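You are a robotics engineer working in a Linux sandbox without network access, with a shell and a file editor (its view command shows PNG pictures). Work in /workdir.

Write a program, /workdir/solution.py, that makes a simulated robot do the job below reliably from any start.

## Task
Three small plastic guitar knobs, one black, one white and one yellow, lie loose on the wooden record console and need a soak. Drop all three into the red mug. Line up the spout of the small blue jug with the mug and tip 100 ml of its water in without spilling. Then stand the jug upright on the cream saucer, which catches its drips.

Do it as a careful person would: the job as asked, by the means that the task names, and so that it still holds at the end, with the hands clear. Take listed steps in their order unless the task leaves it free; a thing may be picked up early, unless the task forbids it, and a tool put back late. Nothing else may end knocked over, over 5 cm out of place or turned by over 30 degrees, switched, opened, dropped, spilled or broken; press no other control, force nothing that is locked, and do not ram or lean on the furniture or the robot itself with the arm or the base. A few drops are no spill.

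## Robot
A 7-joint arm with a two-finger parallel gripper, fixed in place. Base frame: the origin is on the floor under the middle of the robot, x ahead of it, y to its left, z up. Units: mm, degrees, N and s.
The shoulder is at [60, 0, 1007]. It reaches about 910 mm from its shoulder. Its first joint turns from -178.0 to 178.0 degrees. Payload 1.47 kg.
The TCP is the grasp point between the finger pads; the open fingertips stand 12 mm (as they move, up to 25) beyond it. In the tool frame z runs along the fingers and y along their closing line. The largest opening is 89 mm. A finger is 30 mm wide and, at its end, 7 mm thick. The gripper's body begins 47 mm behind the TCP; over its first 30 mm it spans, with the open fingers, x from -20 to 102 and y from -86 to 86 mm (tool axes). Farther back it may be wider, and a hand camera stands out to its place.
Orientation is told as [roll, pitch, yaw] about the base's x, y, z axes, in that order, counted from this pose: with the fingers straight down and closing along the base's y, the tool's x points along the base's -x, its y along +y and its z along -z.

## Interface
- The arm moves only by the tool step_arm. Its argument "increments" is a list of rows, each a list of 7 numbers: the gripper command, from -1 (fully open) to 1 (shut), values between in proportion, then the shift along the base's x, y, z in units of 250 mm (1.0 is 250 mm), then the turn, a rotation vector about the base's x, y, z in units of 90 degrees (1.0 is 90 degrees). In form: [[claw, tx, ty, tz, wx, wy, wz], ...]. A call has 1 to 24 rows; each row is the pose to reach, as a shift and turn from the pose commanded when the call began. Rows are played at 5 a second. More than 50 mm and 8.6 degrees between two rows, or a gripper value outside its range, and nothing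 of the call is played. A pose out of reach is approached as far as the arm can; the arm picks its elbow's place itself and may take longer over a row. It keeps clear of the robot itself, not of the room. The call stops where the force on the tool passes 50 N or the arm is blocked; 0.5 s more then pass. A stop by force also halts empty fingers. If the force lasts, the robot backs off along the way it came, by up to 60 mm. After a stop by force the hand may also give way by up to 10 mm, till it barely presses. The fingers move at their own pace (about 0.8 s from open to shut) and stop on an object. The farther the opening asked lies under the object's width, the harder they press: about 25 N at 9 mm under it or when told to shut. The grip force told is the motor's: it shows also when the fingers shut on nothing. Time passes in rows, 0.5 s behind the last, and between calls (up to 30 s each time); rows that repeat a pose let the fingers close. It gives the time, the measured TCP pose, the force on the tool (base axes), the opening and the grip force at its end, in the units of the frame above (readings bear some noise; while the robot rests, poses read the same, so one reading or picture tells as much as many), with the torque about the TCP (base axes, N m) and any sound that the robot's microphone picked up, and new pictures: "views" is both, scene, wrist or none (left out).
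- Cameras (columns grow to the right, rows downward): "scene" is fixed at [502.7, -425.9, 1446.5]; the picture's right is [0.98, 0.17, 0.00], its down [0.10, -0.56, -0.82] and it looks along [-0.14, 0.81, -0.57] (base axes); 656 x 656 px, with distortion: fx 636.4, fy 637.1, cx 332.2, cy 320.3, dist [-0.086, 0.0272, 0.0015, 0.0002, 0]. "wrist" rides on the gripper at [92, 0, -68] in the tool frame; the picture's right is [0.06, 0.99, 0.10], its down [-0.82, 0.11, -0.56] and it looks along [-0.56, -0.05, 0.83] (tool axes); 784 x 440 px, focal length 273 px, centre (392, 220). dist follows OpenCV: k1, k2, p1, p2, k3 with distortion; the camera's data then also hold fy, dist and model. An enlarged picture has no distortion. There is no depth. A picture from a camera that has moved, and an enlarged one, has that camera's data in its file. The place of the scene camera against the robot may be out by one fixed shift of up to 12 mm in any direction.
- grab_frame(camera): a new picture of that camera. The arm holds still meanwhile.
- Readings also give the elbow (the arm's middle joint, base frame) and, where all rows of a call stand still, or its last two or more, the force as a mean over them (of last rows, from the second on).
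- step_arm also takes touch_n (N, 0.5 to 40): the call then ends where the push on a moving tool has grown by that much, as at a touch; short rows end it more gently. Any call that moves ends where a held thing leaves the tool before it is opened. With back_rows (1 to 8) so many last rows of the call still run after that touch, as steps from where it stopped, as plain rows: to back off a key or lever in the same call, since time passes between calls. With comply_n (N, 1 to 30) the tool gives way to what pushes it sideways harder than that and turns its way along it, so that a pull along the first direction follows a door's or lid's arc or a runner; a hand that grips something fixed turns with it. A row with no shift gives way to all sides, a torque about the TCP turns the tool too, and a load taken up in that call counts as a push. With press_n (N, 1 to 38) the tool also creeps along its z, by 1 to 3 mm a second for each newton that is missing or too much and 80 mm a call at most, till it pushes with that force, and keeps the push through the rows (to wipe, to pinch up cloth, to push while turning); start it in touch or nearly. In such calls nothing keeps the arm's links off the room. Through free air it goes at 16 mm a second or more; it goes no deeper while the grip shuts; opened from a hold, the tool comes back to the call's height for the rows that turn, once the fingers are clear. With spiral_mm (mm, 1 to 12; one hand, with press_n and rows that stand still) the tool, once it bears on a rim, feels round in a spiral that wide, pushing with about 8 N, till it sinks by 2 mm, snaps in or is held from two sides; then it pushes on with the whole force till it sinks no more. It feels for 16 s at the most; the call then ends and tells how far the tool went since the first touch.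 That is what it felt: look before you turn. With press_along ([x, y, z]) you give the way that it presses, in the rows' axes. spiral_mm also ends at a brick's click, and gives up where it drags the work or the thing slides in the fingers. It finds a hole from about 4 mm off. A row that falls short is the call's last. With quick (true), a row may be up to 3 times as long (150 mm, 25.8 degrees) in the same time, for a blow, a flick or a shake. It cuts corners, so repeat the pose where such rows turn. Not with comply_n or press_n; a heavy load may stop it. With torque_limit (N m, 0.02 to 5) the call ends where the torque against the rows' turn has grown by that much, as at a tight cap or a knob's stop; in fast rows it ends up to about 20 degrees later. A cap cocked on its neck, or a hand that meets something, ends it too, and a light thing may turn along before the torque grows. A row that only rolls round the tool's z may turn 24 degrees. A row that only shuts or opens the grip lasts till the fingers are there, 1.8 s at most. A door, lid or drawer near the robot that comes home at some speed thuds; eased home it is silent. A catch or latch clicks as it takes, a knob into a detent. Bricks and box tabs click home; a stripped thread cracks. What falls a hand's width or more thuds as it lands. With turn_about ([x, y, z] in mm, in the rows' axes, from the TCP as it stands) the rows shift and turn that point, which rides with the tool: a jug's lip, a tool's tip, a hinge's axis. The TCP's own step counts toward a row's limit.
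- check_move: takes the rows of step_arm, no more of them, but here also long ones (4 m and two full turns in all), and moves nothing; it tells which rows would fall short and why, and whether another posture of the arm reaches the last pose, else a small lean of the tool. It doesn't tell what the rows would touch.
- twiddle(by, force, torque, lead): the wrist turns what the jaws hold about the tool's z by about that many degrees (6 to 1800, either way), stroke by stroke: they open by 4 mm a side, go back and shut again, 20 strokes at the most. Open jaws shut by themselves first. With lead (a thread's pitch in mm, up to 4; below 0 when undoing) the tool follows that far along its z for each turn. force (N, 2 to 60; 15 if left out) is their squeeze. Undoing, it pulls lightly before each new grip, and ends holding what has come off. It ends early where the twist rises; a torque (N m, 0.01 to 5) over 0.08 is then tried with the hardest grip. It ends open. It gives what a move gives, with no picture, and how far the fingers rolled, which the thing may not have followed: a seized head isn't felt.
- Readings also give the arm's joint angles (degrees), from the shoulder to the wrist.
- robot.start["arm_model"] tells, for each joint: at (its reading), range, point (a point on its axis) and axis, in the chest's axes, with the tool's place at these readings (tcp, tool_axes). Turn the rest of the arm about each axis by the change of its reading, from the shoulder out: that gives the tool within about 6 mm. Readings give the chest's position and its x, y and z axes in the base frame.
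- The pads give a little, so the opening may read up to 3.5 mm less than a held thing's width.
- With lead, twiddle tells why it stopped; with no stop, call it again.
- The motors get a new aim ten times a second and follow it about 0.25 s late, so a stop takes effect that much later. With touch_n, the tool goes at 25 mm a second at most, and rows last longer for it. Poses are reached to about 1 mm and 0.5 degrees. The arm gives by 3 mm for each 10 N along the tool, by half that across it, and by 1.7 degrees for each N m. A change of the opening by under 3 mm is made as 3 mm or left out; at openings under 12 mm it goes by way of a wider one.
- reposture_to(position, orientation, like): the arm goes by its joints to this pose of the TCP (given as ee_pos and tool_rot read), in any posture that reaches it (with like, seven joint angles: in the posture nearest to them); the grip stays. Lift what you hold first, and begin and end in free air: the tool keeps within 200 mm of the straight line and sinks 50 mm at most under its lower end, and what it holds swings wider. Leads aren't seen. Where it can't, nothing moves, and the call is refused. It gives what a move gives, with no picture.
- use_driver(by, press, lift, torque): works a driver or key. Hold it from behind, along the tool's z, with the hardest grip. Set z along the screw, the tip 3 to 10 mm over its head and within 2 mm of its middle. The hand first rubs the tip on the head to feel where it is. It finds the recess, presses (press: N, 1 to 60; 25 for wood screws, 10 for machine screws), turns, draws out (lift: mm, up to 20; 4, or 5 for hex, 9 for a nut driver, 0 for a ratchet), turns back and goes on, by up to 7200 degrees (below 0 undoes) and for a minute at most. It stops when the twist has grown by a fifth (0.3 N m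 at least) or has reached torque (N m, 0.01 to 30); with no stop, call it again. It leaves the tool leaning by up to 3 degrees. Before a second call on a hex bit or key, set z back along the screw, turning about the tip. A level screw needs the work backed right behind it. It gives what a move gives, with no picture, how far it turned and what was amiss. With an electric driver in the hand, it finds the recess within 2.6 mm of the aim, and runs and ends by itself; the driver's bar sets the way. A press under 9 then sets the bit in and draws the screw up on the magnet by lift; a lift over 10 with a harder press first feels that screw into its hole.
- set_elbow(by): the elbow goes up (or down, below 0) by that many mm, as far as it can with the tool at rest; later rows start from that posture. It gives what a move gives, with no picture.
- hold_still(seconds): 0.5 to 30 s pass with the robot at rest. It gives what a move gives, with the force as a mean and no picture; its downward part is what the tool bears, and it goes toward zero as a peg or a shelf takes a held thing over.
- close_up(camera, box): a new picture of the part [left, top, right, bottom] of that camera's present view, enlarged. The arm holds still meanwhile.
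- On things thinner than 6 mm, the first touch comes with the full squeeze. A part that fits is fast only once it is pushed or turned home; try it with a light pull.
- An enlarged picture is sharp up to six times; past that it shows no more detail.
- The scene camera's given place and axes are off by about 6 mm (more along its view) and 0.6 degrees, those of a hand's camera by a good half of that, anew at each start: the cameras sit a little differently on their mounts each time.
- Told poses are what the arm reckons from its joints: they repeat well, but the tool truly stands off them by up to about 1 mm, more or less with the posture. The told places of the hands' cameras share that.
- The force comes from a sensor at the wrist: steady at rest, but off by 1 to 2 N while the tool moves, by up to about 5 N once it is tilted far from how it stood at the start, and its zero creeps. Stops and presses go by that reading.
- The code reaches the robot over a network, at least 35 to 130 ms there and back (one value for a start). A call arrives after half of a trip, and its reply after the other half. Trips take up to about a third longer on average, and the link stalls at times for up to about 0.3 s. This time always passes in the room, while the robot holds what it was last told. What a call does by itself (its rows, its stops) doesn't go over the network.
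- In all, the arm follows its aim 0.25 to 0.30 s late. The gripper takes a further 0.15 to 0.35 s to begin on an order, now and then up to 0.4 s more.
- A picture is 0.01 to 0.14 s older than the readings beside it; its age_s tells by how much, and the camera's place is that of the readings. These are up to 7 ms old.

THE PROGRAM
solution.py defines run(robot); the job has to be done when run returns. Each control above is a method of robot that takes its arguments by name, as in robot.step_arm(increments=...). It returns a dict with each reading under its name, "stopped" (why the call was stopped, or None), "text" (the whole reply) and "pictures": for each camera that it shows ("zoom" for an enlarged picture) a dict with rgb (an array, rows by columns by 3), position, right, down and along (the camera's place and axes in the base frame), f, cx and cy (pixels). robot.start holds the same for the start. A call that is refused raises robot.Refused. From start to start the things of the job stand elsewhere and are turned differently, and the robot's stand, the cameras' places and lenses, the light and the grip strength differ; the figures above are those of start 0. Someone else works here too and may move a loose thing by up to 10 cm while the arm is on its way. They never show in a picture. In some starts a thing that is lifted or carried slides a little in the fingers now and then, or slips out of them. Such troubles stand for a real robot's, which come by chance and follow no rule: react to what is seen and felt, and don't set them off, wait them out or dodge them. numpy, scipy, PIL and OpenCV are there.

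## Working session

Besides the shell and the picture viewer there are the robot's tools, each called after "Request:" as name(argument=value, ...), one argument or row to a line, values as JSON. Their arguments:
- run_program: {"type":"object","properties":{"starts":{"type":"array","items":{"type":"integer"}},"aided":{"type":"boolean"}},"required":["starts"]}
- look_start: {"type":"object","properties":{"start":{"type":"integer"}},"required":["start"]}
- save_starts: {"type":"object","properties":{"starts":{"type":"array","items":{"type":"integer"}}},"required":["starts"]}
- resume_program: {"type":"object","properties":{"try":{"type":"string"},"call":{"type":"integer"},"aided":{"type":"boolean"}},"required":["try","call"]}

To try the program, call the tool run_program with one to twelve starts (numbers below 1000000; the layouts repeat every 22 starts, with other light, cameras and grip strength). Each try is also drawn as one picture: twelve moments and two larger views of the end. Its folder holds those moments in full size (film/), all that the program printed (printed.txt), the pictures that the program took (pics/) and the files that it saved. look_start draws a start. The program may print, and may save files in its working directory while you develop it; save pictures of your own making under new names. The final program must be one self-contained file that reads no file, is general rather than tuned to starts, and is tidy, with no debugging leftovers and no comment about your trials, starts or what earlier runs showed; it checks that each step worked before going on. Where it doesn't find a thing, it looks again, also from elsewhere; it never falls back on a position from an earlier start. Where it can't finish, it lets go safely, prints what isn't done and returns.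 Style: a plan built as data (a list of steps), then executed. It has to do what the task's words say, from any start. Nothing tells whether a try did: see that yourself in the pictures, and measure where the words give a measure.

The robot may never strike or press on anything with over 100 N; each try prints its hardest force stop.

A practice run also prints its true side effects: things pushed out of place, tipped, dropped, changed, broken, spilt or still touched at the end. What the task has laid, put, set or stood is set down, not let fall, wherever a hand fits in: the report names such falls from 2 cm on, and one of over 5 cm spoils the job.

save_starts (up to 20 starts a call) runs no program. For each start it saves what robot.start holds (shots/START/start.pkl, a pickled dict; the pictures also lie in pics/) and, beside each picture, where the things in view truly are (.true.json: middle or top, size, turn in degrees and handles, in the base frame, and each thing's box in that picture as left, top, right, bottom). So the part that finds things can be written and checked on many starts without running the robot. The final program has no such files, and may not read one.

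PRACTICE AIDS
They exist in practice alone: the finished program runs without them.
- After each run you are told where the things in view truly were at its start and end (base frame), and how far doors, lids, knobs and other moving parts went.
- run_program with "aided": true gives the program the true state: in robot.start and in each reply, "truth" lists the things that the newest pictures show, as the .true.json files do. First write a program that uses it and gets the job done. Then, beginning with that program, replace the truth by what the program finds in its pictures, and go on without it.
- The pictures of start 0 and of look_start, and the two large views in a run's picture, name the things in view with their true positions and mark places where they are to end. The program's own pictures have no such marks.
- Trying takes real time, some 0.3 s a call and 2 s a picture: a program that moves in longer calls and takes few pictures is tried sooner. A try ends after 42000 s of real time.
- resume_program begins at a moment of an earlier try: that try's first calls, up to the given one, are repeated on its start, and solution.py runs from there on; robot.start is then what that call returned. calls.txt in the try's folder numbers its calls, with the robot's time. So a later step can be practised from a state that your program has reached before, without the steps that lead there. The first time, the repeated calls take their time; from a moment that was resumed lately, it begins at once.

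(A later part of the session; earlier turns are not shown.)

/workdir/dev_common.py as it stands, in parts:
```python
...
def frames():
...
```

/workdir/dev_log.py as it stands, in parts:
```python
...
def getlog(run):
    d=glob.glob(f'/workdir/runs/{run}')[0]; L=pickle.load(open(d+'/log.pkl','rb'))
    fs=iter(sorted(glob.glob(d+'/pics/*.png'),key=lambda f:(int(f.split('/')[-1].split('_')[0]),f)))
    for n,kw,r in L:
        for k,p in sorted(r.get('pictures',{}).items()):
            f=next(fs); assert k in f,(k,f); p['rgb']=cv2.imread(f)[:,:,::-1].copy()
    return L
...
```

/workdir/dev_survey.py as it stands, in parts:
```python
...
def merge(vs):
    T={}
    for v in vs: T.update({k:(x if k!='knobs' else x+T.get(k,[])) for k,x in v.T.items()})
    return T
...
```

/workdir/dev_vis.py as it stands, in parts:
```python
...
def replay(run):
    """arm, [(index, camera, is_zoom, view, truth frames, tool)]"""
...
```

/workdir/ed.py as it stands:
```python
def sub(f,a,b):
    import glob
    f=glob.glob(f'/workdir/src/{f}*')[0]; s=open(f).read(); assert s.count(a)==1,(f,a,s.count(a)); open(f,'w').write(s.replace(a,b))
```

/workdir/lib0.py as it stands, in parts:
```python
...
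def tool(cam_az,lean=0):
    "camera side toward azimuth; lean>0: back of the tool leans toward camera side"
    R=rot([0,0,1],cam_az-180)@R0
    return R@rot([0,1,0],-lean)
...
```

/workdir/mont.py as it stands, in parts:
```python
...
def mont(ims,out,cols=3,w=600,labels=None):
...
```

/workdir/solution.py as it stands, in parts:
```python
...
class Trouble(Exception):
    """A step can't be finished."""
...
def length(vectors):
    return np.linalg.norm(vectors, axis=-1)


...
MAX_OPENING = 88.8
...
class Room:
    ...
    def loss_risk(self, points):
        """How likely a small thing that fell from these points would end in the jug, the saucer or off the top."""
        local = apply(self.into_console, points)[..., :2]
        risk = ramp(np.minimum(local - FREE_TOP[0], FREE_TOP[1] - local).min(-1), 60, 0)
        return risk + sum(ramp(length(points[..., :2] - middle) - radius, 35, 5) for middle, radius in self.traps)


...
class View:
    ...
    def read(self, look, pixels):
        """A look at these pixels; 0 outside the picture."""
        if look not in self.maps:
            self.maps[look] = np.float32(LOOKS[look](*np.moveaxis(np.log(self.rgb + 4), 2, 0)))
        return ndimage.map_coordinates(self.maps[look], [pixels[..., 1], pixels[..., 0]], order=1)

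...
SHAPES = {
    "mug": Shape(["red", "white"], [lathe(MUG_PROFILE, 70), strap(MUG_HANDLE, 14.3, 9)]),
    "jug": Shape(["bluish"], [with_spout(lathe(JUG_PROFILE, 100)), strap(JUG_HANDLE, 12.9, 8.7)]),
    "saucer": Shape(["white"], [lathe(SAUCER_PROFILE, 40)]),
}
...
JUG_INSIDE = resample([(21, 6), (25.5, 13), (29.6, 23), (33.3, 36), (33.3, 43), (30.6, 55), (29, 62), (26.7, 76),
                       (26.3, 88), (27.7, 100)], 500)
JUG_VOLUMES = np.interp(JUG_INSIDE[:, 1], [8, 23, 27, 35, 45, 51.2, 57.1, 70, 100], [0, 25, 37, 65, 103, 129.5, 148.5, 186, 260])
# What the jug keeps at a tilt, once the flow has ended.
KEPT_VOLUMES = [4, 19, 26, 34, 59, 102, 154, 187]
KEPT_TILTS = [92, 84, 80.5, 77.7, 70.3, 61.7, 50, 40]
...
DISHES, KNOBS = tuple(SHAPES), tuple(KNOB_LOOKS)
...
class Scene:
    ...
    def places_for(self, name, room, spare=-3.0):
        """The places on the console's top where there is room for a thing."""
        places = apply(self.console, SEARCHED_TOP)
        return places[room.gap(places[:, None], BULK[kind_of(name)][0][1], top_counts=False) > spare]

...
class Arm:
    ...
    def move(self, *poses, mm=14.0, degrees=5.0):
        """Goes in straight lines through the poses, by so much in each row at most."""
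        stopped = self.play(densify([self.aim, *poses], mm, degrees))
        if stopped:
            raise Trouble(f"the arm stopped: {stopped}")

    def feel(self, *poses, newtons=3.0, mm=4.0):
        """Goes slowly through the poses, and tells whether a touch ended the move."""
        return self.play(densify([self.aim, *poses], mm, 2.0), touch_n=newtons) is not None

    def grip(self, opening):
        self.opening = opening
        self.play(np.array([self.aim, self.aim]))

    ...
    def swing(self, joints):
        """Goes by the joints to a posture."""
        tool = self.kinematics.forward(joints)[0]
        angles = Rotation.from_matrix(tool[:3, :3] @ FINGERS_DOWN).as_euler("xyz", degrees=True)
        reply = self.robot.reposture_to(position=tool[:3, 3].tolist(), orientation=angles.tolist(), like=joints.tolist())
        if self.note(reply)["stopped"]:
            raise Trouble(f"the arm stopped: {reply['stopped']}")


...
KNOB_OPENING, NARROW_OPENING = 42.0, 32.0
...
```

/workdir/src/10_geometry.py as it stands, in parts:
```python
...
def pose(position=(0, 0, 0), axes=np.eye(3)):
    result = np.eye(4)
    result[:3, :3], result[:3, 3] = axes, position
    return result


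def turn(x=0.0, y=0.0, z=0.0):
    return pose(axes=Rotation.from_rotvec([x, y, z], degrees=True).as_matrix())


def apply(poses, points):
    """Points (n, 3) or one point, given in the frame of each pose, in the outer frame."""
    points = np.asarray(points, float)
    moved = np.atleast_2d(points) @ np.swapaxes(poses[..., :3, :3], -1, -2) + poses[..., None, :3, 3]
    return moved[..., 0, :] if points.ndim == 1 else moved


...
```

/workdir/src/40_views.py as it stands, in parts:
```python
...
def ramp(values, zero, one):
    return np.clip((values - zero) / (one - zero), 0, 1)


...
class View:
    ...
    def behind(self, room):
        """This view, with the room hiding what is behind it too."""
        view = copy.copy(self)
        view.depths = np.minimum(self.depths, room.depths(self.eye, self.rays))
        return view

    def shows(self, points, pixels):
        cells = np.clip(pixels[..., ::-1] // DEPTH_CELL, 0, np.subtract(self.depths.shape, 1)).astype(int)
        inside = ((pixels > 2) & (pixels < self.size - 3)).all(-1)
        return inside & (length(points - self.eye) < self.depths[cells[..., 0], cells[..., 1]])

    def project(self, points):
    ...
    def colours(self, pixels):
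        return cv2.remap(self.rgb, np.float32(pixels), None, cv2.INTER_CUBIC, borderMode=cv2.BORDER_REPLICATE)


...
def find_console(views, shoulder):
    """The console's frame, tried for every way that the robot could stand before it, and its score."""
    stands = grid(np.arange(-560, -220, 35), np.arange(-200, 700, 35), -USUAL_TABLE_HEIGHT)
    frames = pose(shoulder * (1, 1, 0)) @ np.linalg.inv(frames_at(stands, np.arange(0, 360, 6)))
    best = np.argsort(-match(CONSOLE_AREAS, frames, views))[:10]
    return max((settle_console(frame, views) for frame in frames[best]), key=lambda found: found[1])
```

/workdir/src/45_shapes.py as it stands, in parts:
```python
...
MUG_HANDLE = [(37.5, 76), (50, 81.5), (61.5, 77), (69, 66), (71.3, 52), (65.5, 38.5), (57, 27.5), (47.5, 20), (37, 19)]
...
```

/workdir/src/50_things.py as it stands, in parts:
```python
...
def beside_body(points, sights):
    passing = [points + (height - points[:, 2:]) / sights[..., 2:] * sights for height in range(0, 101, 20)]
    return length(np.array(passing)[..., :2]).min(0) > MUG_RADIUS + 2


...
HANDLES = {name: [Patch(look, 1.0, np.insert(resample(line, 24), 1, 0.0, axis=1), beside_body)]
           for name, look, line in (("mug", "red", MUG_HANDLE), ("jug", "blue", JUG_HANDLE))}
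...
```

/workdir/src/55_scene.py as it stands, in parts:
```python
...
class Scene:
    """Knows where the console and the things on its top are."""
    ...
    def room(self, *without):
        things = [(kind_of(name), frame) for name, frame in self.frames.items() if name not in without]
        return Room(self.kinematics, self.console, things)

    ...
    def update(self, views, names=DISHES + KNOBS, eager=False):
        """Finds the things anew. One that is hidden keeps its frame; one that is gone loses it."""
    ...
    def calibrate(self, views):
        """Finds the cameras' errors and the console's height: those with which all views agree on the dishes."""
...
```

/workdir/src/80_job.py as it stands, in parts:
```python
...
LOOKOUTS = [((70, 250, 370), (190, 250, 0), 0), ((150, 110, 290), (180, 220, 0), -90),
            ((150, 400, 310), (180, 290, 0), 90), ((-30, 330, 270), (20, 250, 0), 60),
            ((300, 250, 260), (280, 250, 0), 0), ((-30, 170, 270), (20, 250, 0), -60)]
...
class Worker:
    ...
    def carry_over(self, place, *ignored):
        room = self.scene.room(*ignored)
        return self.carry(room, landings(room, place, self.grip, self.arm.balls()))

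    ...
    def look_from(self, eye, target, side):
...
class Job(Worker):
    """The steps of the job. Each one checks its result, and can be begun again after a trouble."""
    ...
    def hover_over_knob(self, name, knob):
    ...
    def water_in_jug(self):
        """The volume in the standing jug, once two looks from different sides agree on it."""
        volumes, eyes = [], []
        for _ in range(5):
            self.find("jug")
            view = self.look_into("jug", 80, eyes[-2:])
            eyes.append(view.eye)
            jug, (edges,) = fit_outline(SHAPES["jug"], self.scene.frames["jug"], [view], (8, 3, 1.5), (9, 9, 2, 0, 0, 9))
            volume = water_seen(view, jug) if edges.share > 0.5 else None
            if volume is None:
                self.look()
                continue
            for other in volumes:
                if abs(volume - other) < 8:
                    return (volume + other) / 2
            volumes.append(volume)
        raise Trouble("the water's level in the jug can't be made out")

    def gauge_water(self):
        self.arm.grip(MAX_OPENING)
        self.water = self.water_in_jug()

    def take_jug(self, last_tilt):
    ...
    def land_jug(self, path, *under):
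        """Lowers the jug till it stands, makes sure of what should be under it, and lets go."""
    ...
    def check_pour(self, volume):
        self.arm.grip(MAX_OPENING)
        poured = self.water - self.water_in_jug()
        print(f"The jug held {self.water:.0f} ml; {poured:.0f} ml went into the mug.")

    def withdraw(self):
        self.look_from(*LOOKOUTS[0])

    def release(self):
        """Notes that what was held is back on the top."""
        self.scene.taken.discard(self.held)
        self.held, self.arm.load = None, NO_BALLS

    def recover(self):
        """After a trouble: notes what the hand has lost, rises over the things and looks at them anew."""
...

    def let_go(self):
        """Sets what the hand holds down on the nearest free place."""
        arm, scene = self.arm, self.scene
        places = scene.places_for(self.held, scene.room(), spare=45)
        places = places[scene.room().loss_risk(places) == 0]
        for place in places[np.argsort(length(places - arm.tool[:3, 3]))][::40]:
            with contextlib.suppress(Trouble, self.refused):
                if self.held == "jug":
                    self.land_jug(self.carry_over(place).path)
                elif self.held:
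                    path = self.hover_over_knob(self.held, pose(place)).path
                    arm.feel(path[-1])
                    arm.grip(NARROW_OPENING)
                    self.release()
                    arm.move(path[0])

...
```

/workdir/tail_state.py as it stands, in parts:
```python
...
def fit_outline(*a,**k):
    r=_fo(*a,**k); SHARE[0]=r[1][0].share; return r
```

```bash
cd /workdir && ls && ls -d */ | head -50 && cat ed.py dev_survey.py dev_run.py dev_log.py tail_state.py tail_log.py
```

```text
dev.py
dev_boxes.py
dev_col.py
dev_common.py
dev_con.py
dev_feas.py
dev_feas2.py
dev_hand.py
dev_layout.py
dev_log.py
dev_margin.py
dev_null.py
dev_plan.py
dev_plan2.py
dev_run.py
dev_shape.py
dev_survey.py
dev_vis.py
ed.py
exp1.py
exp2.py
exp2h.py
exp3.py
exp4.py
frames.pkl
lib0.py
mktruth.py
mont.py
pics
runs
shots
solution.py
src
src_old1
start0
surveys.pkl
t.py
t2.py
t3.py
t4.py
t5.py
t6.py
t7.py
tail_dev.py
tail_log.py
tail_state.py
tail_truth.py
v
pics/
runs/
shots/
src/
src_old1/
start0/
v/
def sub(f,a,b):
    import glob
    f=glob.glob(f'/workdir/src/{f}*')[0]; s=open(f).read(); assert s.count(a)==1,(f,a,s.count(a)); open(f,'w').write(s.replace(a,b))
from dev_vis import *
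def report(frames,sight,T):
    o=[]
    for n in DISHES+KNOBS:
        if n not in frames: o.append(n[0]+'-'); continue
        f=frames[n]; m='' if n in sight else '?'
        if n in KNOBS: o.append(f"{n[0]}{m}{min([length((f[:3,3]-c)[:2]) for c in T.get('knobs',[])],default=-1):.0f}")
        elif n in T: e=err(f,T[n]); o.append(f"{n[0]}{m}{length(e[:2]):.0f}"+(f"/{e[3]:.0f}" if n!='saucer' and abs(e[3])>2 else ''))
        else: o.append(n[0]+m)
    return ' '.join(o)
def merge(vs):
    T={}
    for v in vs: T.update({k:(x if k!='knobs' else x+T.get(k,[])) for k,x in v.T.items()})
    return T
if __name__=='__main__':
  for r in sys.argv[1:]:
    r=r.split('/')[-1]; arm,V,z=replay(r); t=time.time(); T=merge(V[:5])
    con,s=find_console(list(arm.first_views.values()),arm.kinematics.shoulder); sc=Scene(arm.kinematics,con)
    vs=V[:3]+[v for v in V[3:5] if v.zoom][:1]; sc.calibrate(vs); sc.update(vs); ct=truthposes(int(r.split('start')[1])%22)[1]; ct[2,3]=z
    print(r,round(s,1),err(sc.console,ct),report(sc.frames,sc.in_sight,T),round(time.time()-t,1))
import re
from dev_survey import *
def tr(r,z):
    T={}
    for t in r.get('truth',[]):
        c=np.array(t['centre']); c[2]=z
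        if t['name']=='mug': T['mug']=pose(c-18*heading(t['yaw']))@turn(z=t['yaw'])
        if t['name']=='milk jug': T['jug']=pose(c-18.5*heading(t['yaw']))@turn(z=t['yaw']+180); T['raw']=t
        if t['name']=='saucer': T['saucer']=pose(c)
        if t['name']=='guitar knob': T.setdefault('knobs',[]).append(c)
    return T
if __name__=='__main__':
 for d in sorted(glob.glob(f'runs/{sys.argv[1]}')):
  L=pickle.load(open(d+'/log.pkl','rb')); a,b=(int(sys.argv[2]),int(sys.argv[3])) if len(sys.argv)>2 else (0,0); o=[]; print(d)
  for i,(n,kw,r) in enumerate(L):
    if b and not a<=i<b: continue
    if b and n not in('grab_frame','close_up') or r.get('refused') or (r.get('stopped') and 'as much as' not in r['stopped']):
        o.append('\n'+' '.join([str(i),n[:6],str(len(kw.get('increments',[]))),*(str(r[k])[:60] for k in ('time_s','ee_pos','tool_rot','width','contact_force','stopped','refused','sound') if r.get(k) is not None)]))
    for k,x in r.get('notes',[]):
        if k=='update':
            T=tr(L[i-1][2],0); U=tr(r,0); U['knobs']=U.get('knobs',[])+T.get('knobs',[]); T.update(U)
            w=[q for q,nm in zip(report(x[0],x[1],T).split(),DISHES+KNOBS) if nm not in x[3] and (len(x[1])>1 or nm in x[1] or not x[1]) and (b or not re.fullmatch(r'[mjs][0-3]?|[bwy]\??(-1|[0-3])',q))]
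            if w: o.append(f"{i}:"+','.join(w))
        if k=='watch_jug':
            t=tr(r,0).get('raw'); o.append(f"{i}:H{tilt_of(x[0]):.1f}"+(f"/{t['tilt']} e{length(apply(x[0],(-18.5,0,50))-t['centre']):.0f}" if t else '')+f" s{x[-1]:.2f}")
        if k in('water','carry'): o.append(f"{i}:{k}{np.round(x,1) if x is not None else x}")
  print(' '.join(o))
from dev import *
def getlog(run):
    d=glob.glob(f'/workdir/runs/{run}')[0]; L=pickle.load(open(d+'/log.pkl','rb'))
    fs=iter(sorted(glob.glob(d+'/pics/*.png'),key=lambda f:(int(f.split('/')[-1].split('_')[0]),f)))
    for n,kw,r in L:
        for k,p in sorted(r.get('pictures',{}).items()):
            f=next(fs); assert k in f,(k,f); p['rgb']=cv2.imread(f)[:,:,::-1].copy()
    return L
def show(L,a=0,b=999):
    for i,(n,kw,r) in list(enumerate(L))[a:b]:
        j=[(t['centre'],t['yaw'],t['tilt']) for t in r.get('truth',[]) if t['name']=='milk jug']
        print(i,n[:6],kw.get('camera',len(kw.get('increments',[]))),*(r[k] for k in ('time_s','ee_pos','tool_rot','width','gripper_force','contact_force','stopped','refused') if r.get(k) is not None),*(j if r.get('pictures') else []))
def pics(L,idx,cols=3,w=600):
    mont.mont([list(L[i][2]['pictures'].values())[0]['rgb'][:,:,::-1].copy() for i in idx],'/workdir/v/m.jpg',cols,w,[str(i) for i in idx])
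if __name__=='__main__':
    L=getlog(sys.argv[1]); a,b=int(sys.argv[2]),int(sys.argv[3]); show(L,a,b)
    idx=[i for i in range(a,min(b,len(L))) if L[i][2].get('pictures')]
    if idx: pics(L,idx[:12],4 if len(idx)>6 else 3,440 if len(idx)>6 else 560)


def _wrap(cls,name,what):
    f=getattr(cls,name)
    def g(self,*a,**k):
        r=f(self,*a,**k); PROXY[0].log[-1][2].setdefault('notes',[]).append((name,copy.deepcopy(what(self,r)))); return r
    setattr(cls,name,g)
_wrap(Scene,'update',lambda s,r:(s.frames,s.in_sight,s.console,s.taken))
_wrap(Worker,'watch_jug',lambda s,r:(s.held_jug(),s.grip,SHARE[0]))
_wrap(Worker,'overview',lambda s,r:{k:c.error for k,c in s.arm.cameras.items()})
_wrap(Worker,'carry',lambda s,r:(r.cost,r.index))
_ws=water_seen
def water_seen(v,j):
    r=_ws(v,j); PROXY[0].log[-1][2].setdefault('notes',[]).append(('water',r)); return r
SHARE=[0]; _fo=fit_outline
def fit_outline(*a,**k):
    r=_fo(*a,**k); SHARE[0]=r[1][0].share; return r


import pickle, time, traceback
class Proxy:
    def __init__(s,r):
        s.r=r; s.Refused=r.Refused; s.log=[]; s.start=r.start; s.keep('start',{},r.start); s.truth=r.start.get('truth')
    def keep(s,n,kw,rep):
        d=dict(rep)
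        if 'pictures' in d: d['pictures']={k:{a:b for a,b in v.items() if a!='rgb'} for k,v in d['pictures'].items()}
        s.log.append((n,kw,d))
    def __getattr__(s,n):
        def f(**kw):
            try: rep=getattr(s.r,n)(**kw)
            except s.Refused as e:
                s.log.append((n,kw,{'refused':str(e)})); raise
            s.keep(n,kw,rep); return rep
        return f
_run=run; PROXY=[]
def run(robot):
    p=Proxy(robot); PROXY[:]=[p]; np.set_printoptions(precision=2,suppress=True,linewidth=200); t=time.process_time()
    try: _run(p)
    except Exception: print(traceback.format_exc()[-700:])
    finally:
        pickle.dump(p.log,open('log.pkl','wb')); print('calls',len(p.log),'cpu',round(time.process_time()-t))
```

```bash
cd /workdir && cat dev.py dev_vis.py && ls runs && python dev_survey.py runs/011* runs/016* runs/020* runs/021* runs/022* runs/023*
```

```text
from dev_common import *
import sys,time,mont
for f in sorted(glob.glob('/workdir/src/*.py')): exec(compile(open(f).read(),f,'exec'))
np.set_printoptions(precision=1,suppress=True,linewidth=200)
F=frames()
def told_tool(st): return pose(st['ee_pos'],Rotation.from_euler('xyz',st['tool_rot'],degrees=True).as_matrix()@FINGERS_DOWN)
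def truthposes(s):
    st,th=load(s if os.path.exists(f'/workdir/shots/{s}') else s%22); o,h=F[s%22]; con=pose(o)@turn(z=h); T={}; kn=[]
    for t in th:
        c=np.array(t['centre']); c[2]=o[2]
        if t['name']=='mug': T['mug']=pose(c-18*heading(t['yaw']))@turn(z=t['yaw'])
        if t['name']=='milk jug': T['jug']=pose(c-18.5*heading(t['yaw']))@turn(z=t['yaw']+180)
        if t['name']=='saucer': T['saucer']=pose(c)
        if t['name']=='guitar knob': kn.append(c)
    c=st['pictures']['wrist']
    mount=np.linalg.inv(told_tool(st))@pose(c['position'],np.stack([c['right'],c['down'],c['along']],1))
    return st,con,T,kn,mount
def err(a,b):
    d=np.linalg.inv(b)@a; return np.r_[d[:3,3],azimuth(d[:3,0])]
from dev_log import *
class R0:
    def __init__(s,st): s.start=st
def replay(run):
    """arm, [(index, camera, is_zoom, view, truth frames, tool)]"""
    L=getlog(run); arm=Arm(R0(L[0][2])); out=[]
    z=[t for t in L[0][2]['truth'] if t['name']=='mug'][0]['foot_top_z'][0] if 'truth' in L[0][2] else 0
    for i,(n,kw,r) in enumerate(L):
        if 'ee_pos' in r: arm.note(r)
        if n in('grab_frame','close_up'):
            T={}
            for t in r.get('truth',[]):
                c=np.array(t['centre']); c[2]=z
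                if t['name']=='mug': T['mug']=pose(c-18*heading(t['yaw']))@turn(z=t['yaw'])
                if t['name']=='milk jug': T['jug']=pose(c-18.5*heading(t['yaw']))@turn(z=t['yaw']+180); T['raw']=t
                if t['name']=='saucer': T['saucer']=pose(c)
                if t['name']=='guitar knob': T.setdefault('knobs',[]).append(c)
            v=arm.view(kw['camera'],list(r['pictures'].values())[0]); v.i,v.zoom,v.T,v.tool,v.name,v.width=i,n=='close_up',T,arm.tool,kw['camera'],arm.width; out.append(v)
    return arm,out,z
def draw(view,items,crop=True,k=1):
    im=np.clip(view.rgb,0,255).astype(np.uint8)[:,:,::-1].copy(); im=cv2.resize(im,None,fx=k,fy=k,interpolation=cv2.INTER_CUBIC); P=[]
    for shape,frame in items:
        p=(view.project(apply(frame,outline(shape.parts,frame,view)[0]))+.5)*k-.5; P.append(p)
        for q in p: cv2.circle(im,tuple(np.rint(q).astype(int).tolist()),1,(0,255,0),-1)
        for q in Edges(shape,frame,view,2.5).pixels: cv2.circle(im,tuple(np.rint((q+.5)*k-.5).astype(int).tolist()),1,(255,0,255),-1)
    if crop:
        P=np.vstack(P); a=np.maximum(P.min(0)-25,0).astype(int); b=(P.max(0)+25).astype(int); im=im[a[1]:b[1],a[0]:b[0]]
    return im
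003_start12
004_start12
005_start12
006_start12
007_start12
008_start7
009_start7
010_start7
011_start29
011_start3
012_start3
013_start3
014_start3
015_start3
016_start44
016_start48
016_start50
016_start51
016_start52
016_start59
016_start61
016_start63
017_start59
018_start59
019_start59
020_start59
021_start70
021_start72
021_start74
021_start83
021_start85
022_start100
023_start101
023_start102
023_start104
023_start108
023_start113
024_start101
025_start101
026_start101
027_start101
028_start101
029_start101
011_start29 3.3 [-2.2 -4.3  1.2  0.4] m1 j2 s2 b1 w1 y1 4.5
011_start3 2.6 [-0.6  0.2  1.4  0.5] m1 j1 s2 b2 w2 y3 4.4
016_start44 3.8 [-0.7  1.4  1.9  0.7] m1/-72 j1 s0 b1 w2 y2 4.2
016_start48 3.4 [1.  4.4 2.4 0.1] m1/-104 j1 s1 b1 w1 y1 4.6
016_start50 3.8 [-1.   5.4  1.3  0.8] m0/-93 j1 s0 b1 w1 y1 3.6
016_start51 2.8 [-3.9  0.2  2.2  0.8] m0/104 j0 s1 b1 w1 y1 3.5
016_start52 2.9 [-0.9 -2.7  0.2 -0.5] m1/25 j2 s1 b1 w1 y2 4.2
016_start59 3.9 [-3.5  1.2  1.3  0.8] m1/-101 j0 s1 b1 w1 y1 4.3
016_start61 3.0 [-4.5 -8.8  0.5  2.8] m0/121 j1 s1 b1 w1 y2 3.5
016_start63 3.3 [-6.6  3.1 -0.  -0.1] m1 j2 s1 b3 w2 y2 4.1
020_start59 3.9 [-1.4  2.2  1.3  0.8] m1/-103 j1 s1 b1 w1 y1 4.1
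021_start70 3.1 [2.2 0.9 2.6 0.1] m1/-107 j1 s0 b0 w1 y1 4.6
021_start72 3.6 [-0.6 -1.8  1.5  0.8] m1/-94 j1 s2 b2 w3 y1 4.3
021_start74 3.1 [-0.4  1.2  2.6  0.9] m1/14 j0 s1 b2 w0 y2 4.4
021_start83 3.0 [ 0.  -5.1  1.  -0.4] m1 j1 s1 b0 w1 y0 4.2
021_start85 3.3 [-10.    4.9   1.1  -0.5] m0/15 j1 s2 b2 w1 y2 4.6
022_start100 3.3 [-3.1  3.3  0.3  0.5] m2/61 j1 s2 b1 w1 y1 4.5
023_start101 3.3 [-4.2  6.6  3.2  0.2] m0/-91 j1 s1 b2 w1 y1 4.6
023_start102 3.6 [-0.8  6.4  2.   0.1] m1/41 j1 s1 b1 w2 y0 5.0
023_start104 3.2 [-0.7  4.6  1.7  0.2] m0/-169 j0 s1 b1 w2 y2 4.5
023_start108 3.5 [-0.8 -6.7  2.   0. ] m1 j0 s1 b1 w0 y4 4.4
023_start113 3.8 [-1.8 -0.   2.5  0.7] m1/132 j1 s1 b1 w1 y2 4.7
```

```bash
cd /workdir && cat > t8.py <<'EOF'
from dev_survey import *
out=[]
for r in sys.argv[1:]:
    r=r.split('/')[-1]; arm,V,z=replay(r); T=merge(V[:5])
    con,s=find_console(list(arm.first_views.values()),arm.kinematics.shoulder); sc=Scene(arm.kinematics,con)
    vs=V[:3]+[v for v in V[3:5] if v.zoom][:1]; sc.calibrate(vs); sc.update(vs)
    f=pose(sc.frames['mug'][:3,3],T['mug'][:3,:3]); P=HANDLES['mug'][0].points[4:-4]; o=[]
    for v in vs:
        v=v.behind(sc.room('mug')); w=[]
        for a in (0,30,-30):
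            g=f@turn(z=a); pts=apply(g,P); px=v.project(pts); ok=v.shows(pts,px)&beside_body(P,apply(np.linalg.inv(g),v.eye)-P)
            if ok.sum()>2:
                c=np.log(v.colours(px[None])[0][ok]+4); w.append('%.2f/%.1f'%(np.median(c[:,0]-c[:,1]),np.median(c[:,0])))
            else: w.append('-')
        o.append(' '.join(w))
    print(r[-3:],' | '.join(o))
EOF
python t8.py runs/016* runs/021* runs/023*
```

```text
t44 1.16/4.6 0.44/3.7 0.52/3.9 | 1.11/4.9 0.49/3.9 0.48/3.4 | 1.18/4.7 0.53/3.5 0.51/4.1 | - - 0.47/3.8
t48 1.04/4.9 0.46/3.9 0.46/3.9 | - - 0.47/4.2 | 1.08/4.8 0.47/4.0 0.53/3.7 | 1.15/5.0 0.63/3.6 0.69/3.9
t50 1.19/4.6 0.52/2.7 0.65/3.6 | 1.32/3.5 - 0.65/3.1 | 1.24/4.3 0.49/3.9 0.59/3.1 | 1.20/4.6 0.40/2.9 0.66/3.9
t51 1.15/4.9 0.63/3.9 0.73/3.6 | 1.41/4.3 0.57/3.7 0.67/3.2 | 1.09/5.0 0.57/4.0 0.48/4.0 | 1.14/5.0 0.64/4.1 0.56/3.9
t52 1.14/4.6 0.60/3.1 0.72/3.0 | 1.20/4.2 - 0.67/3.7 | 1.24/4.4 0.49/4.0 0.65/3.5 | - - 0.65/4.0
t59 1.19/4.8 0.72/3.6 0.61/3.8 | - - 0.75/3.8 | 1.21/4.7 0.64/4.0 0.70/3.7 | 1.19/4.4 0.56/3.9 0.68/3.3
t61 1.00/4.7 0.49/3.4 0.50/3.6 | 0.44/4.3 0.43/3.6 0.44/3.6 | 0.93/4.8 0.34/3.1 0.41/3.9 | 1.00/4.9 - 0.53/3.0
t63 1.05/4.8 0.59/3.4 0.46/3.5 | 1.16/4.2 - 0.48/3.6 | 1.15/4.5 0.46/3.7 0.57/3.4 | 1.31/4.3 - 0.52/3.8
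t70 1.09/4.9 0.71/4.0 0.74/3.9 | - - 0.74/3.9 | 1.18/4.6 0.70/3.9 0.79/3.6 | - 0.73/3.8 -
t72 1.07/4.8 0.61/2.9 0.60/3.8 | 1.11/4.2 - 0.65/3.6 | 1.11/4.6 0.44/4.2 0.57/3.4 | - - 0.63/3.6
t74 1.10/4.5 0.73/3.0 0.68/3.2 | 1.18/4.3 - 0.66/3.7 | 1.20/4.4 0.48/3.8 0.62/3.5 | 1.05/4.5 0.98/3.6 0.62/4.1
t83 1.37/5.0 0.67/3.8 0.62/3.9 | 1.39/4.9 0.57/3.9 0.72/3.8 | 1.27/5.2 0.45/3.2 0.54/4.2 | 1.28/4.9 - 0.63/4.0
t85 1.06/4.9 0.67/3.8 0.67/3.7 | 1.18/4.3 - 0.61/3.8 | 1.13/4.7 0.57/3.9 0.66/3.7 | 1.02/4.8 - 0.50/4.4
101 1.13/4.3 0.57/3.0 0.47/3.4 | - 0.28/2.5 - | 1.01/4.7 0.55/4.0 0.50/3.6 | 1.16/4.9 0.64/3.9 0.62/3.9
102 1.21/4.8 0.68/4.1 0.74/3.8 | 0.35/3.6 - - | 1.19/4.8 0.69/4.1 0.73/4.4 | 0.99/5.1 0.66/4.2 0.73/4.3
104 0.91/4.9 0.50/3.7 0.44/3.8 | 0.98/4.9 0.49/4.1 0.45/3.7 | 0.85/5.0 0.57/4.1 0.48/4.1 | 1.19/5.0 0.65/4.4 0.58/4.0
108 1.44/4.4 - 0.72/3.8 | 1.33/4.8 0.77/3.5 0.78/4.1 | 1.36/4.7 0.73/3.7 0.76/3.6 | 1.17/4.9 0.88/4.2 0.65/4.0
113 - 0.68/4.0 0.77/4.0 | 1.22/4.7 - 0.65/3.9 | 1.13/4.9 0.69/4.1 0.74/3.7 | 1.10/4.8 0.71/3.9 0.66/3.7
```

```bash
cd /workdir && python - <<'EOF'
from ed import sub
sub('40','''    "red": lambda r, g, b: ramp(r - g, 1.0, 1.5),
''','''    "red": lambda r, g, b: ramp(r - g, 1.0, 1.5),
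    "reddish": lambda r, g, b: ramp(1.3 * r - g, 1.95, 2.45),
''')
sub('50','("mug", "red", MUG_HANDLE)','("mug", "reddish", MUG_HANDLE)')
sub('50','scores.max() > max(scores[0], 0) + 0.1','scores.max() > scores[0] + 0.15')
EOF
python dev_survey.py runs/011* runs/016* runs/020* runs/021* runs/022* runs/023*
```

```text
011_start29 3.3 [-2.2 -4.3  1.2  0.4] m1 j2 s2 b1 w1 y1 4.4
011_start3 2.6 [-0.6  0.2  1.4  0.5] m1 j1 s2 b2 w2 y3 4.4
016_start44 3.8 [-0.7  1.4  2.   0.7] m1 j1 s0 b1 w2 y2 4.5
016_start48 3.4 [1.  4.4 2.4 0.1] m1 j1 s1 b0 w1 y1 4.8
016_start50 3.8 [-1.   5.4  1.3  0.8] m0 j1 s0 b1 w1 y1 3.8
016_start51 2.8 [-3.9  0.2  2.3  0.8] m0 j0 s1 b2 w1 y1 3.5
016_start52 2.9 [-0.9 -2.7  0.2 -0.5] m1 j2 s1 b1 w1 y2 4.1
016_start59 3.9 [-1.5  3.2  1.1  0.8] m1 j0 s1 b1 w1 y2 4.1
016_start61 3.0 [-4.5 -8.8  0.5  2.8] m1 j1 s1 b1 w1 y2 3.6
016_start63 3.3 [-6.6  3.2 -0.  -0.1] m1 j2 s1 b3 w2 y2 4.4
020_start59 3.9 [-3.4  2.1  1.2  0.8] m1 j1 s1 b1 w1 y1 4.1
021_start70 3.1 [2.2 1.4 2.6 0.3] m1 j1 s1 b1 w1 y1 5.0
021_start72 3.6 [-0.7  1.4  1.5  0.4] m1 j1 s2 b2 w3 y2 4.2
021_start74 3.1 [-0.4  1.2  2.6  0.9] m1 j0 s1 b2 w0 y2 4.4
021_start83 3.0 [ 0.  -5.1  1.1 -0.4] m1 j1 s0 b0 w1 y0 4.2
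021_start85 3.3 [-10.    4.9   1.1  -0.5] m0 j1 s2 b2 w1 y2 4.1
022_start100 3.3 [-2.9  3.3  0.3  0.5] m2 j0 s2 b1 w1 y1 4.1
023_start101 3.3 [-4.2  6.6  3.1  0.2] m0 j1 s1 b2 w1 y1 4.7
023_start102 3.6 [-0.8  6.4  2.   0.1] m2 j1 s1 b1 w2 y0 4.3
023_start104 3.2 [-0.7  4.6  1.7  0.2] m1 j0 s1 b1 w2 y2 4.2
023_start108 3.5 [-0.8 -6.7  2.1  0. ] m1 j0 s1 b1 w0 y4 4.1
023_start113 3.8 [-1.7 -2.   2.4  0.7] m1 j1 s1 b1 w1 y2 4.3
```

```bash
cd /workdir; cat tail_dev.py; ls runs/023_start113 runs/023_start113/film; cat runs/023_start113/printed.txt
```

```text
_drop=Job.drop_knob
def _drop2(self,name):
    _drop(self,name)
    try: self.arm.grip(MAX_OPENING); self.look_into("mug",10)
    except Trouble as e: print('dev',e)
PLAN=[s._replace(action=_drop2) if s.action is _drop else s for s in PLAN]
runs/023_start113:
calls.txt
film
film.png
log.pkl
pics
printed.txt
solution.py

runs/023_start113/film:
00_0s.png
01_14s.png
02_32s.png
03_46s.png
04_57s.png
05_71s.png
06_88s.png
07_101s.png
08_113s.png
09_129s.png
10_161s.png
11_179s.png
The jug held 135 ml; 102 ml went into the mug.
calls 122 cpu 15
```

```bash
cd /workdir && grep -l "_drop2" runs/*/solution.py; python - <<'EOF'
from dev_log import *
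import glob
ims=[];lab=[]
for run in [f.split('/')[1] for f in sorted(glob.glob('runs/*/solution.py')) if '_drop2' in open(f).read()]:
    try: L=getlog(run)
    except Exception as e: print(run,e); continue
    idx=[i for i,(n,kw,r) in enumerate(L) if n=='close_up' and kw['camera']=='wrist'][:3]
    for i in idx: ims.append(list(L[i][2]['pictures'].values())[0]['rgb'][:,:,::-1].copy()); lab.append(run[-3:]+':'+str(i))
print(len(ims))
mont.mont(ims[:12],'/workdir/v/m.jpg',3,480,lab[:12])
EOF
```

```text
runs/022_start100/solution.py
3
```

View /workdir/v/m.jpg

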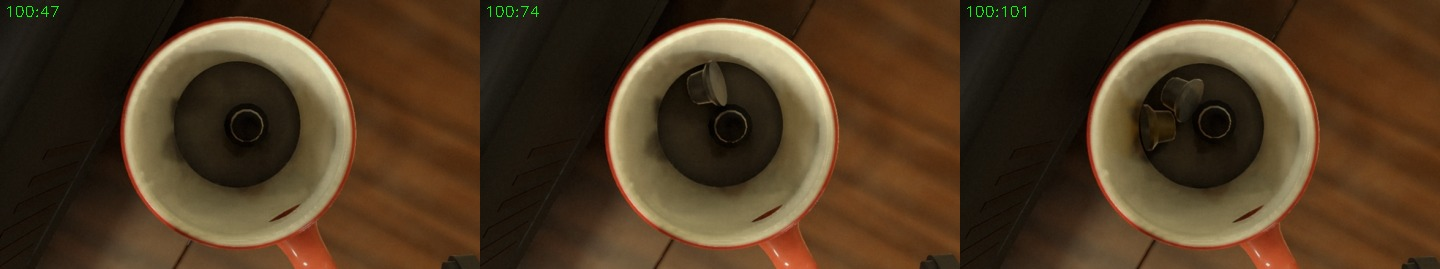

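```bash
cd /workdir && python - <<'EOF'
from ed import sub
sub('48','''JUG_VOLUMES = np.interp(JUG_INSIDE[:, 1], [8, 23, 27, 35, 45, 51.2, 57.1, 70, 100], [0, 25, 37, 65, 103, 129.5, 148.5, 186, 260])
''','''JUG_VOLUMES = np.interp(JUG_INSIDE[:, 1], [8, 23, 27, 35, 45, 51.2, 57.1, 70, 100],
                        [0, 25, 37, 65, 103, 129.5, 148.5, 186, 260])
''')
sub('60','''        reply = self.robot.reposture_to(position=tool[:3, 3].tolist(), orientation=angles.tolist(), like=joints.tolist())
''','''        reply = self.robot.reposture_to(position=tool[:3, 3].tolist(), orientation=angles.tolist(),
                                        like=joints.tolist())
''')
sub('80','''        volumes, eyes = [], []
        for _ in range(5):
''','''        self.arm.grip(MAX_OPENING)
        volumes, eyes = [], []
        for _ in range(5):
''')
sub('80','''            jug, (edges,) = fit_outline(SHAPES["jug"], self.scene.frames["jug"], [view], (8, 3, 1.5), (9, 9, 2, 0, 0, 9))
''','''            jug = self.scene.frames["jug"]
            jug, (edges,) = fit_outline(SHAPES["jug"], jug, [view], (8, 3, 1.5), (9, 9, 2, 0, 0, 9))
''')
sub('80','''        self.arm.grip(MAX_OPENING)
        self.water = self.water_in_jug()
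''','''        self.water = self.water_in_jug()
''')
sub('80','''        self.arm.grip(MAX_OPENING)
        poured = self.water - self.water_in_jug()
        print(f"The jug held {self.water:.0f} ml; {poured:.0f} ml went into the mug.")

    def withdraw(self):
        self.look_from(*LOOKOUTS[0])
''','''        poured = self.water - self.water_in_jug()
        print(f"The jug held {self.water:.0f} ml; {poured:.0f} ml were poured.")
        if abs(poured - volume) > 0.2 * volume:
            raise Trouble(f"that is far from {volume:.0f} ml")

    def withdraw(self):
        if self.scene and not self.held:
            self.look_from(*LOOKOUTS[0])
''')
s=open('src/80_job.py').read()
i=s.index('    def let_go(self):')
s=s[:i]+'''    def set_down(self, place):
        if self.held == "jug":
            self.land_jug(self.carry_over(place).path)
        else:
            path = self.hover_over_knob(self.held, pose(place)).path
            self.arm.feel(path[-1])
            self.arm.grip(NARROW_OPENING)
            self.release()
            self.arm.move(path[0])

    def let_go(self):
        """Sets what the hand still holds down on the nearest free place that it can get to."""
        if not self.held:
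            return
        room = self.scene.room()
        places = self.scene.places_for(self.held, room, spare=45)
        places = places[room.loss_risk(places) == 0]
        for place in places[np.argsort(length(places - self.arm.tool[:3, 3]))][::40]:
            with contextlib.suppress(Trouble, self.refused):
                self.set_down(place)
            if not self.held:
                return
        raise Trouble(f"there is no place for the {self.held}")

    def attempt(self, step):
        """Does a step, more than once if need be, and tells whether it worked."""
        for _ in range(step.tries):
            try:
                step.action(self, *step.arguments)
                return True
            except (Trouble, self.refused) as trouble:
                print(f"Trying to {step.words}: {trouble}.")
            if self.scene:
                with contextlib.suppress(Trouble, self.refused):
                    self.recover()
        return False


POURED_VOLUME = 100.0
Step = namedtuple("Step", "words action arguments tries", defaults=[(), 3])
PLAN = [
    Step("find the things on the console", Job.survey),
    *(Step(f"drop the {name} into the mug", Job.drop_knob, (name,), tries=7) for name in KNOBS),
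    Step("see how much water the jug holds", Job.gauge_water),
    Step("pour the water into the mug", Job.pour, (POURED_VOLUME,), tries=5),
    Step("stand the jug on the saucer", Job.stand_jug, tries=4),
    Step("confirm the amount poured", Job.check_pour, (POURED_VOLUME,), tries=2),
]
ENDING = [Step("empty the hand", Job.let_go), Step("draw the hand clear", Job.withdraw)]


def run(robot):
    job = Job(robot)
    undone = list(itertools.dropwhile(job.attempt, PLAN))
    undone += [step for step in ENDING if not job.attempt(step)]
    if undone:
        print("Not done: " + "; ".join(step.words for step in undone) + ".")
'''
open('src/80_job.py','w').write(s)
EOF
cat src/*.py > /tmp/s.py; awk 'length>120{print FILENAME": "FNR}' /tmp/s.py; python -m pyflakes /tmp/s.py 2>&1 | head; python - <<'EOF'
import ast,re,collections
s=open('/tmp/s.py').read(); t=ast.parse(s)
names=set()
for n in ast.walk(t):
    if isinstance(n,(ast.FunctionDef,ast.ClassDef)): names.add(n.name)
for n in t.body:
    if isinstance(n,ast.Assign):
        for m in ast.walk(n.targets[0]):
            if isinstance(m,ast.Name): names.add(m.id)
    if isinstance(n,(ast.Import,ast.ImportFrom)): names|={a.name for a in n.names}
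print([n for n in names if len(re.findall(r'\b'+n+r'\b',s))<2])
EOF
cat src/*.py tail_state.py tail_log.py > solution.py
```

```text
python3.13: No module named pyflakes
['numpy']
```

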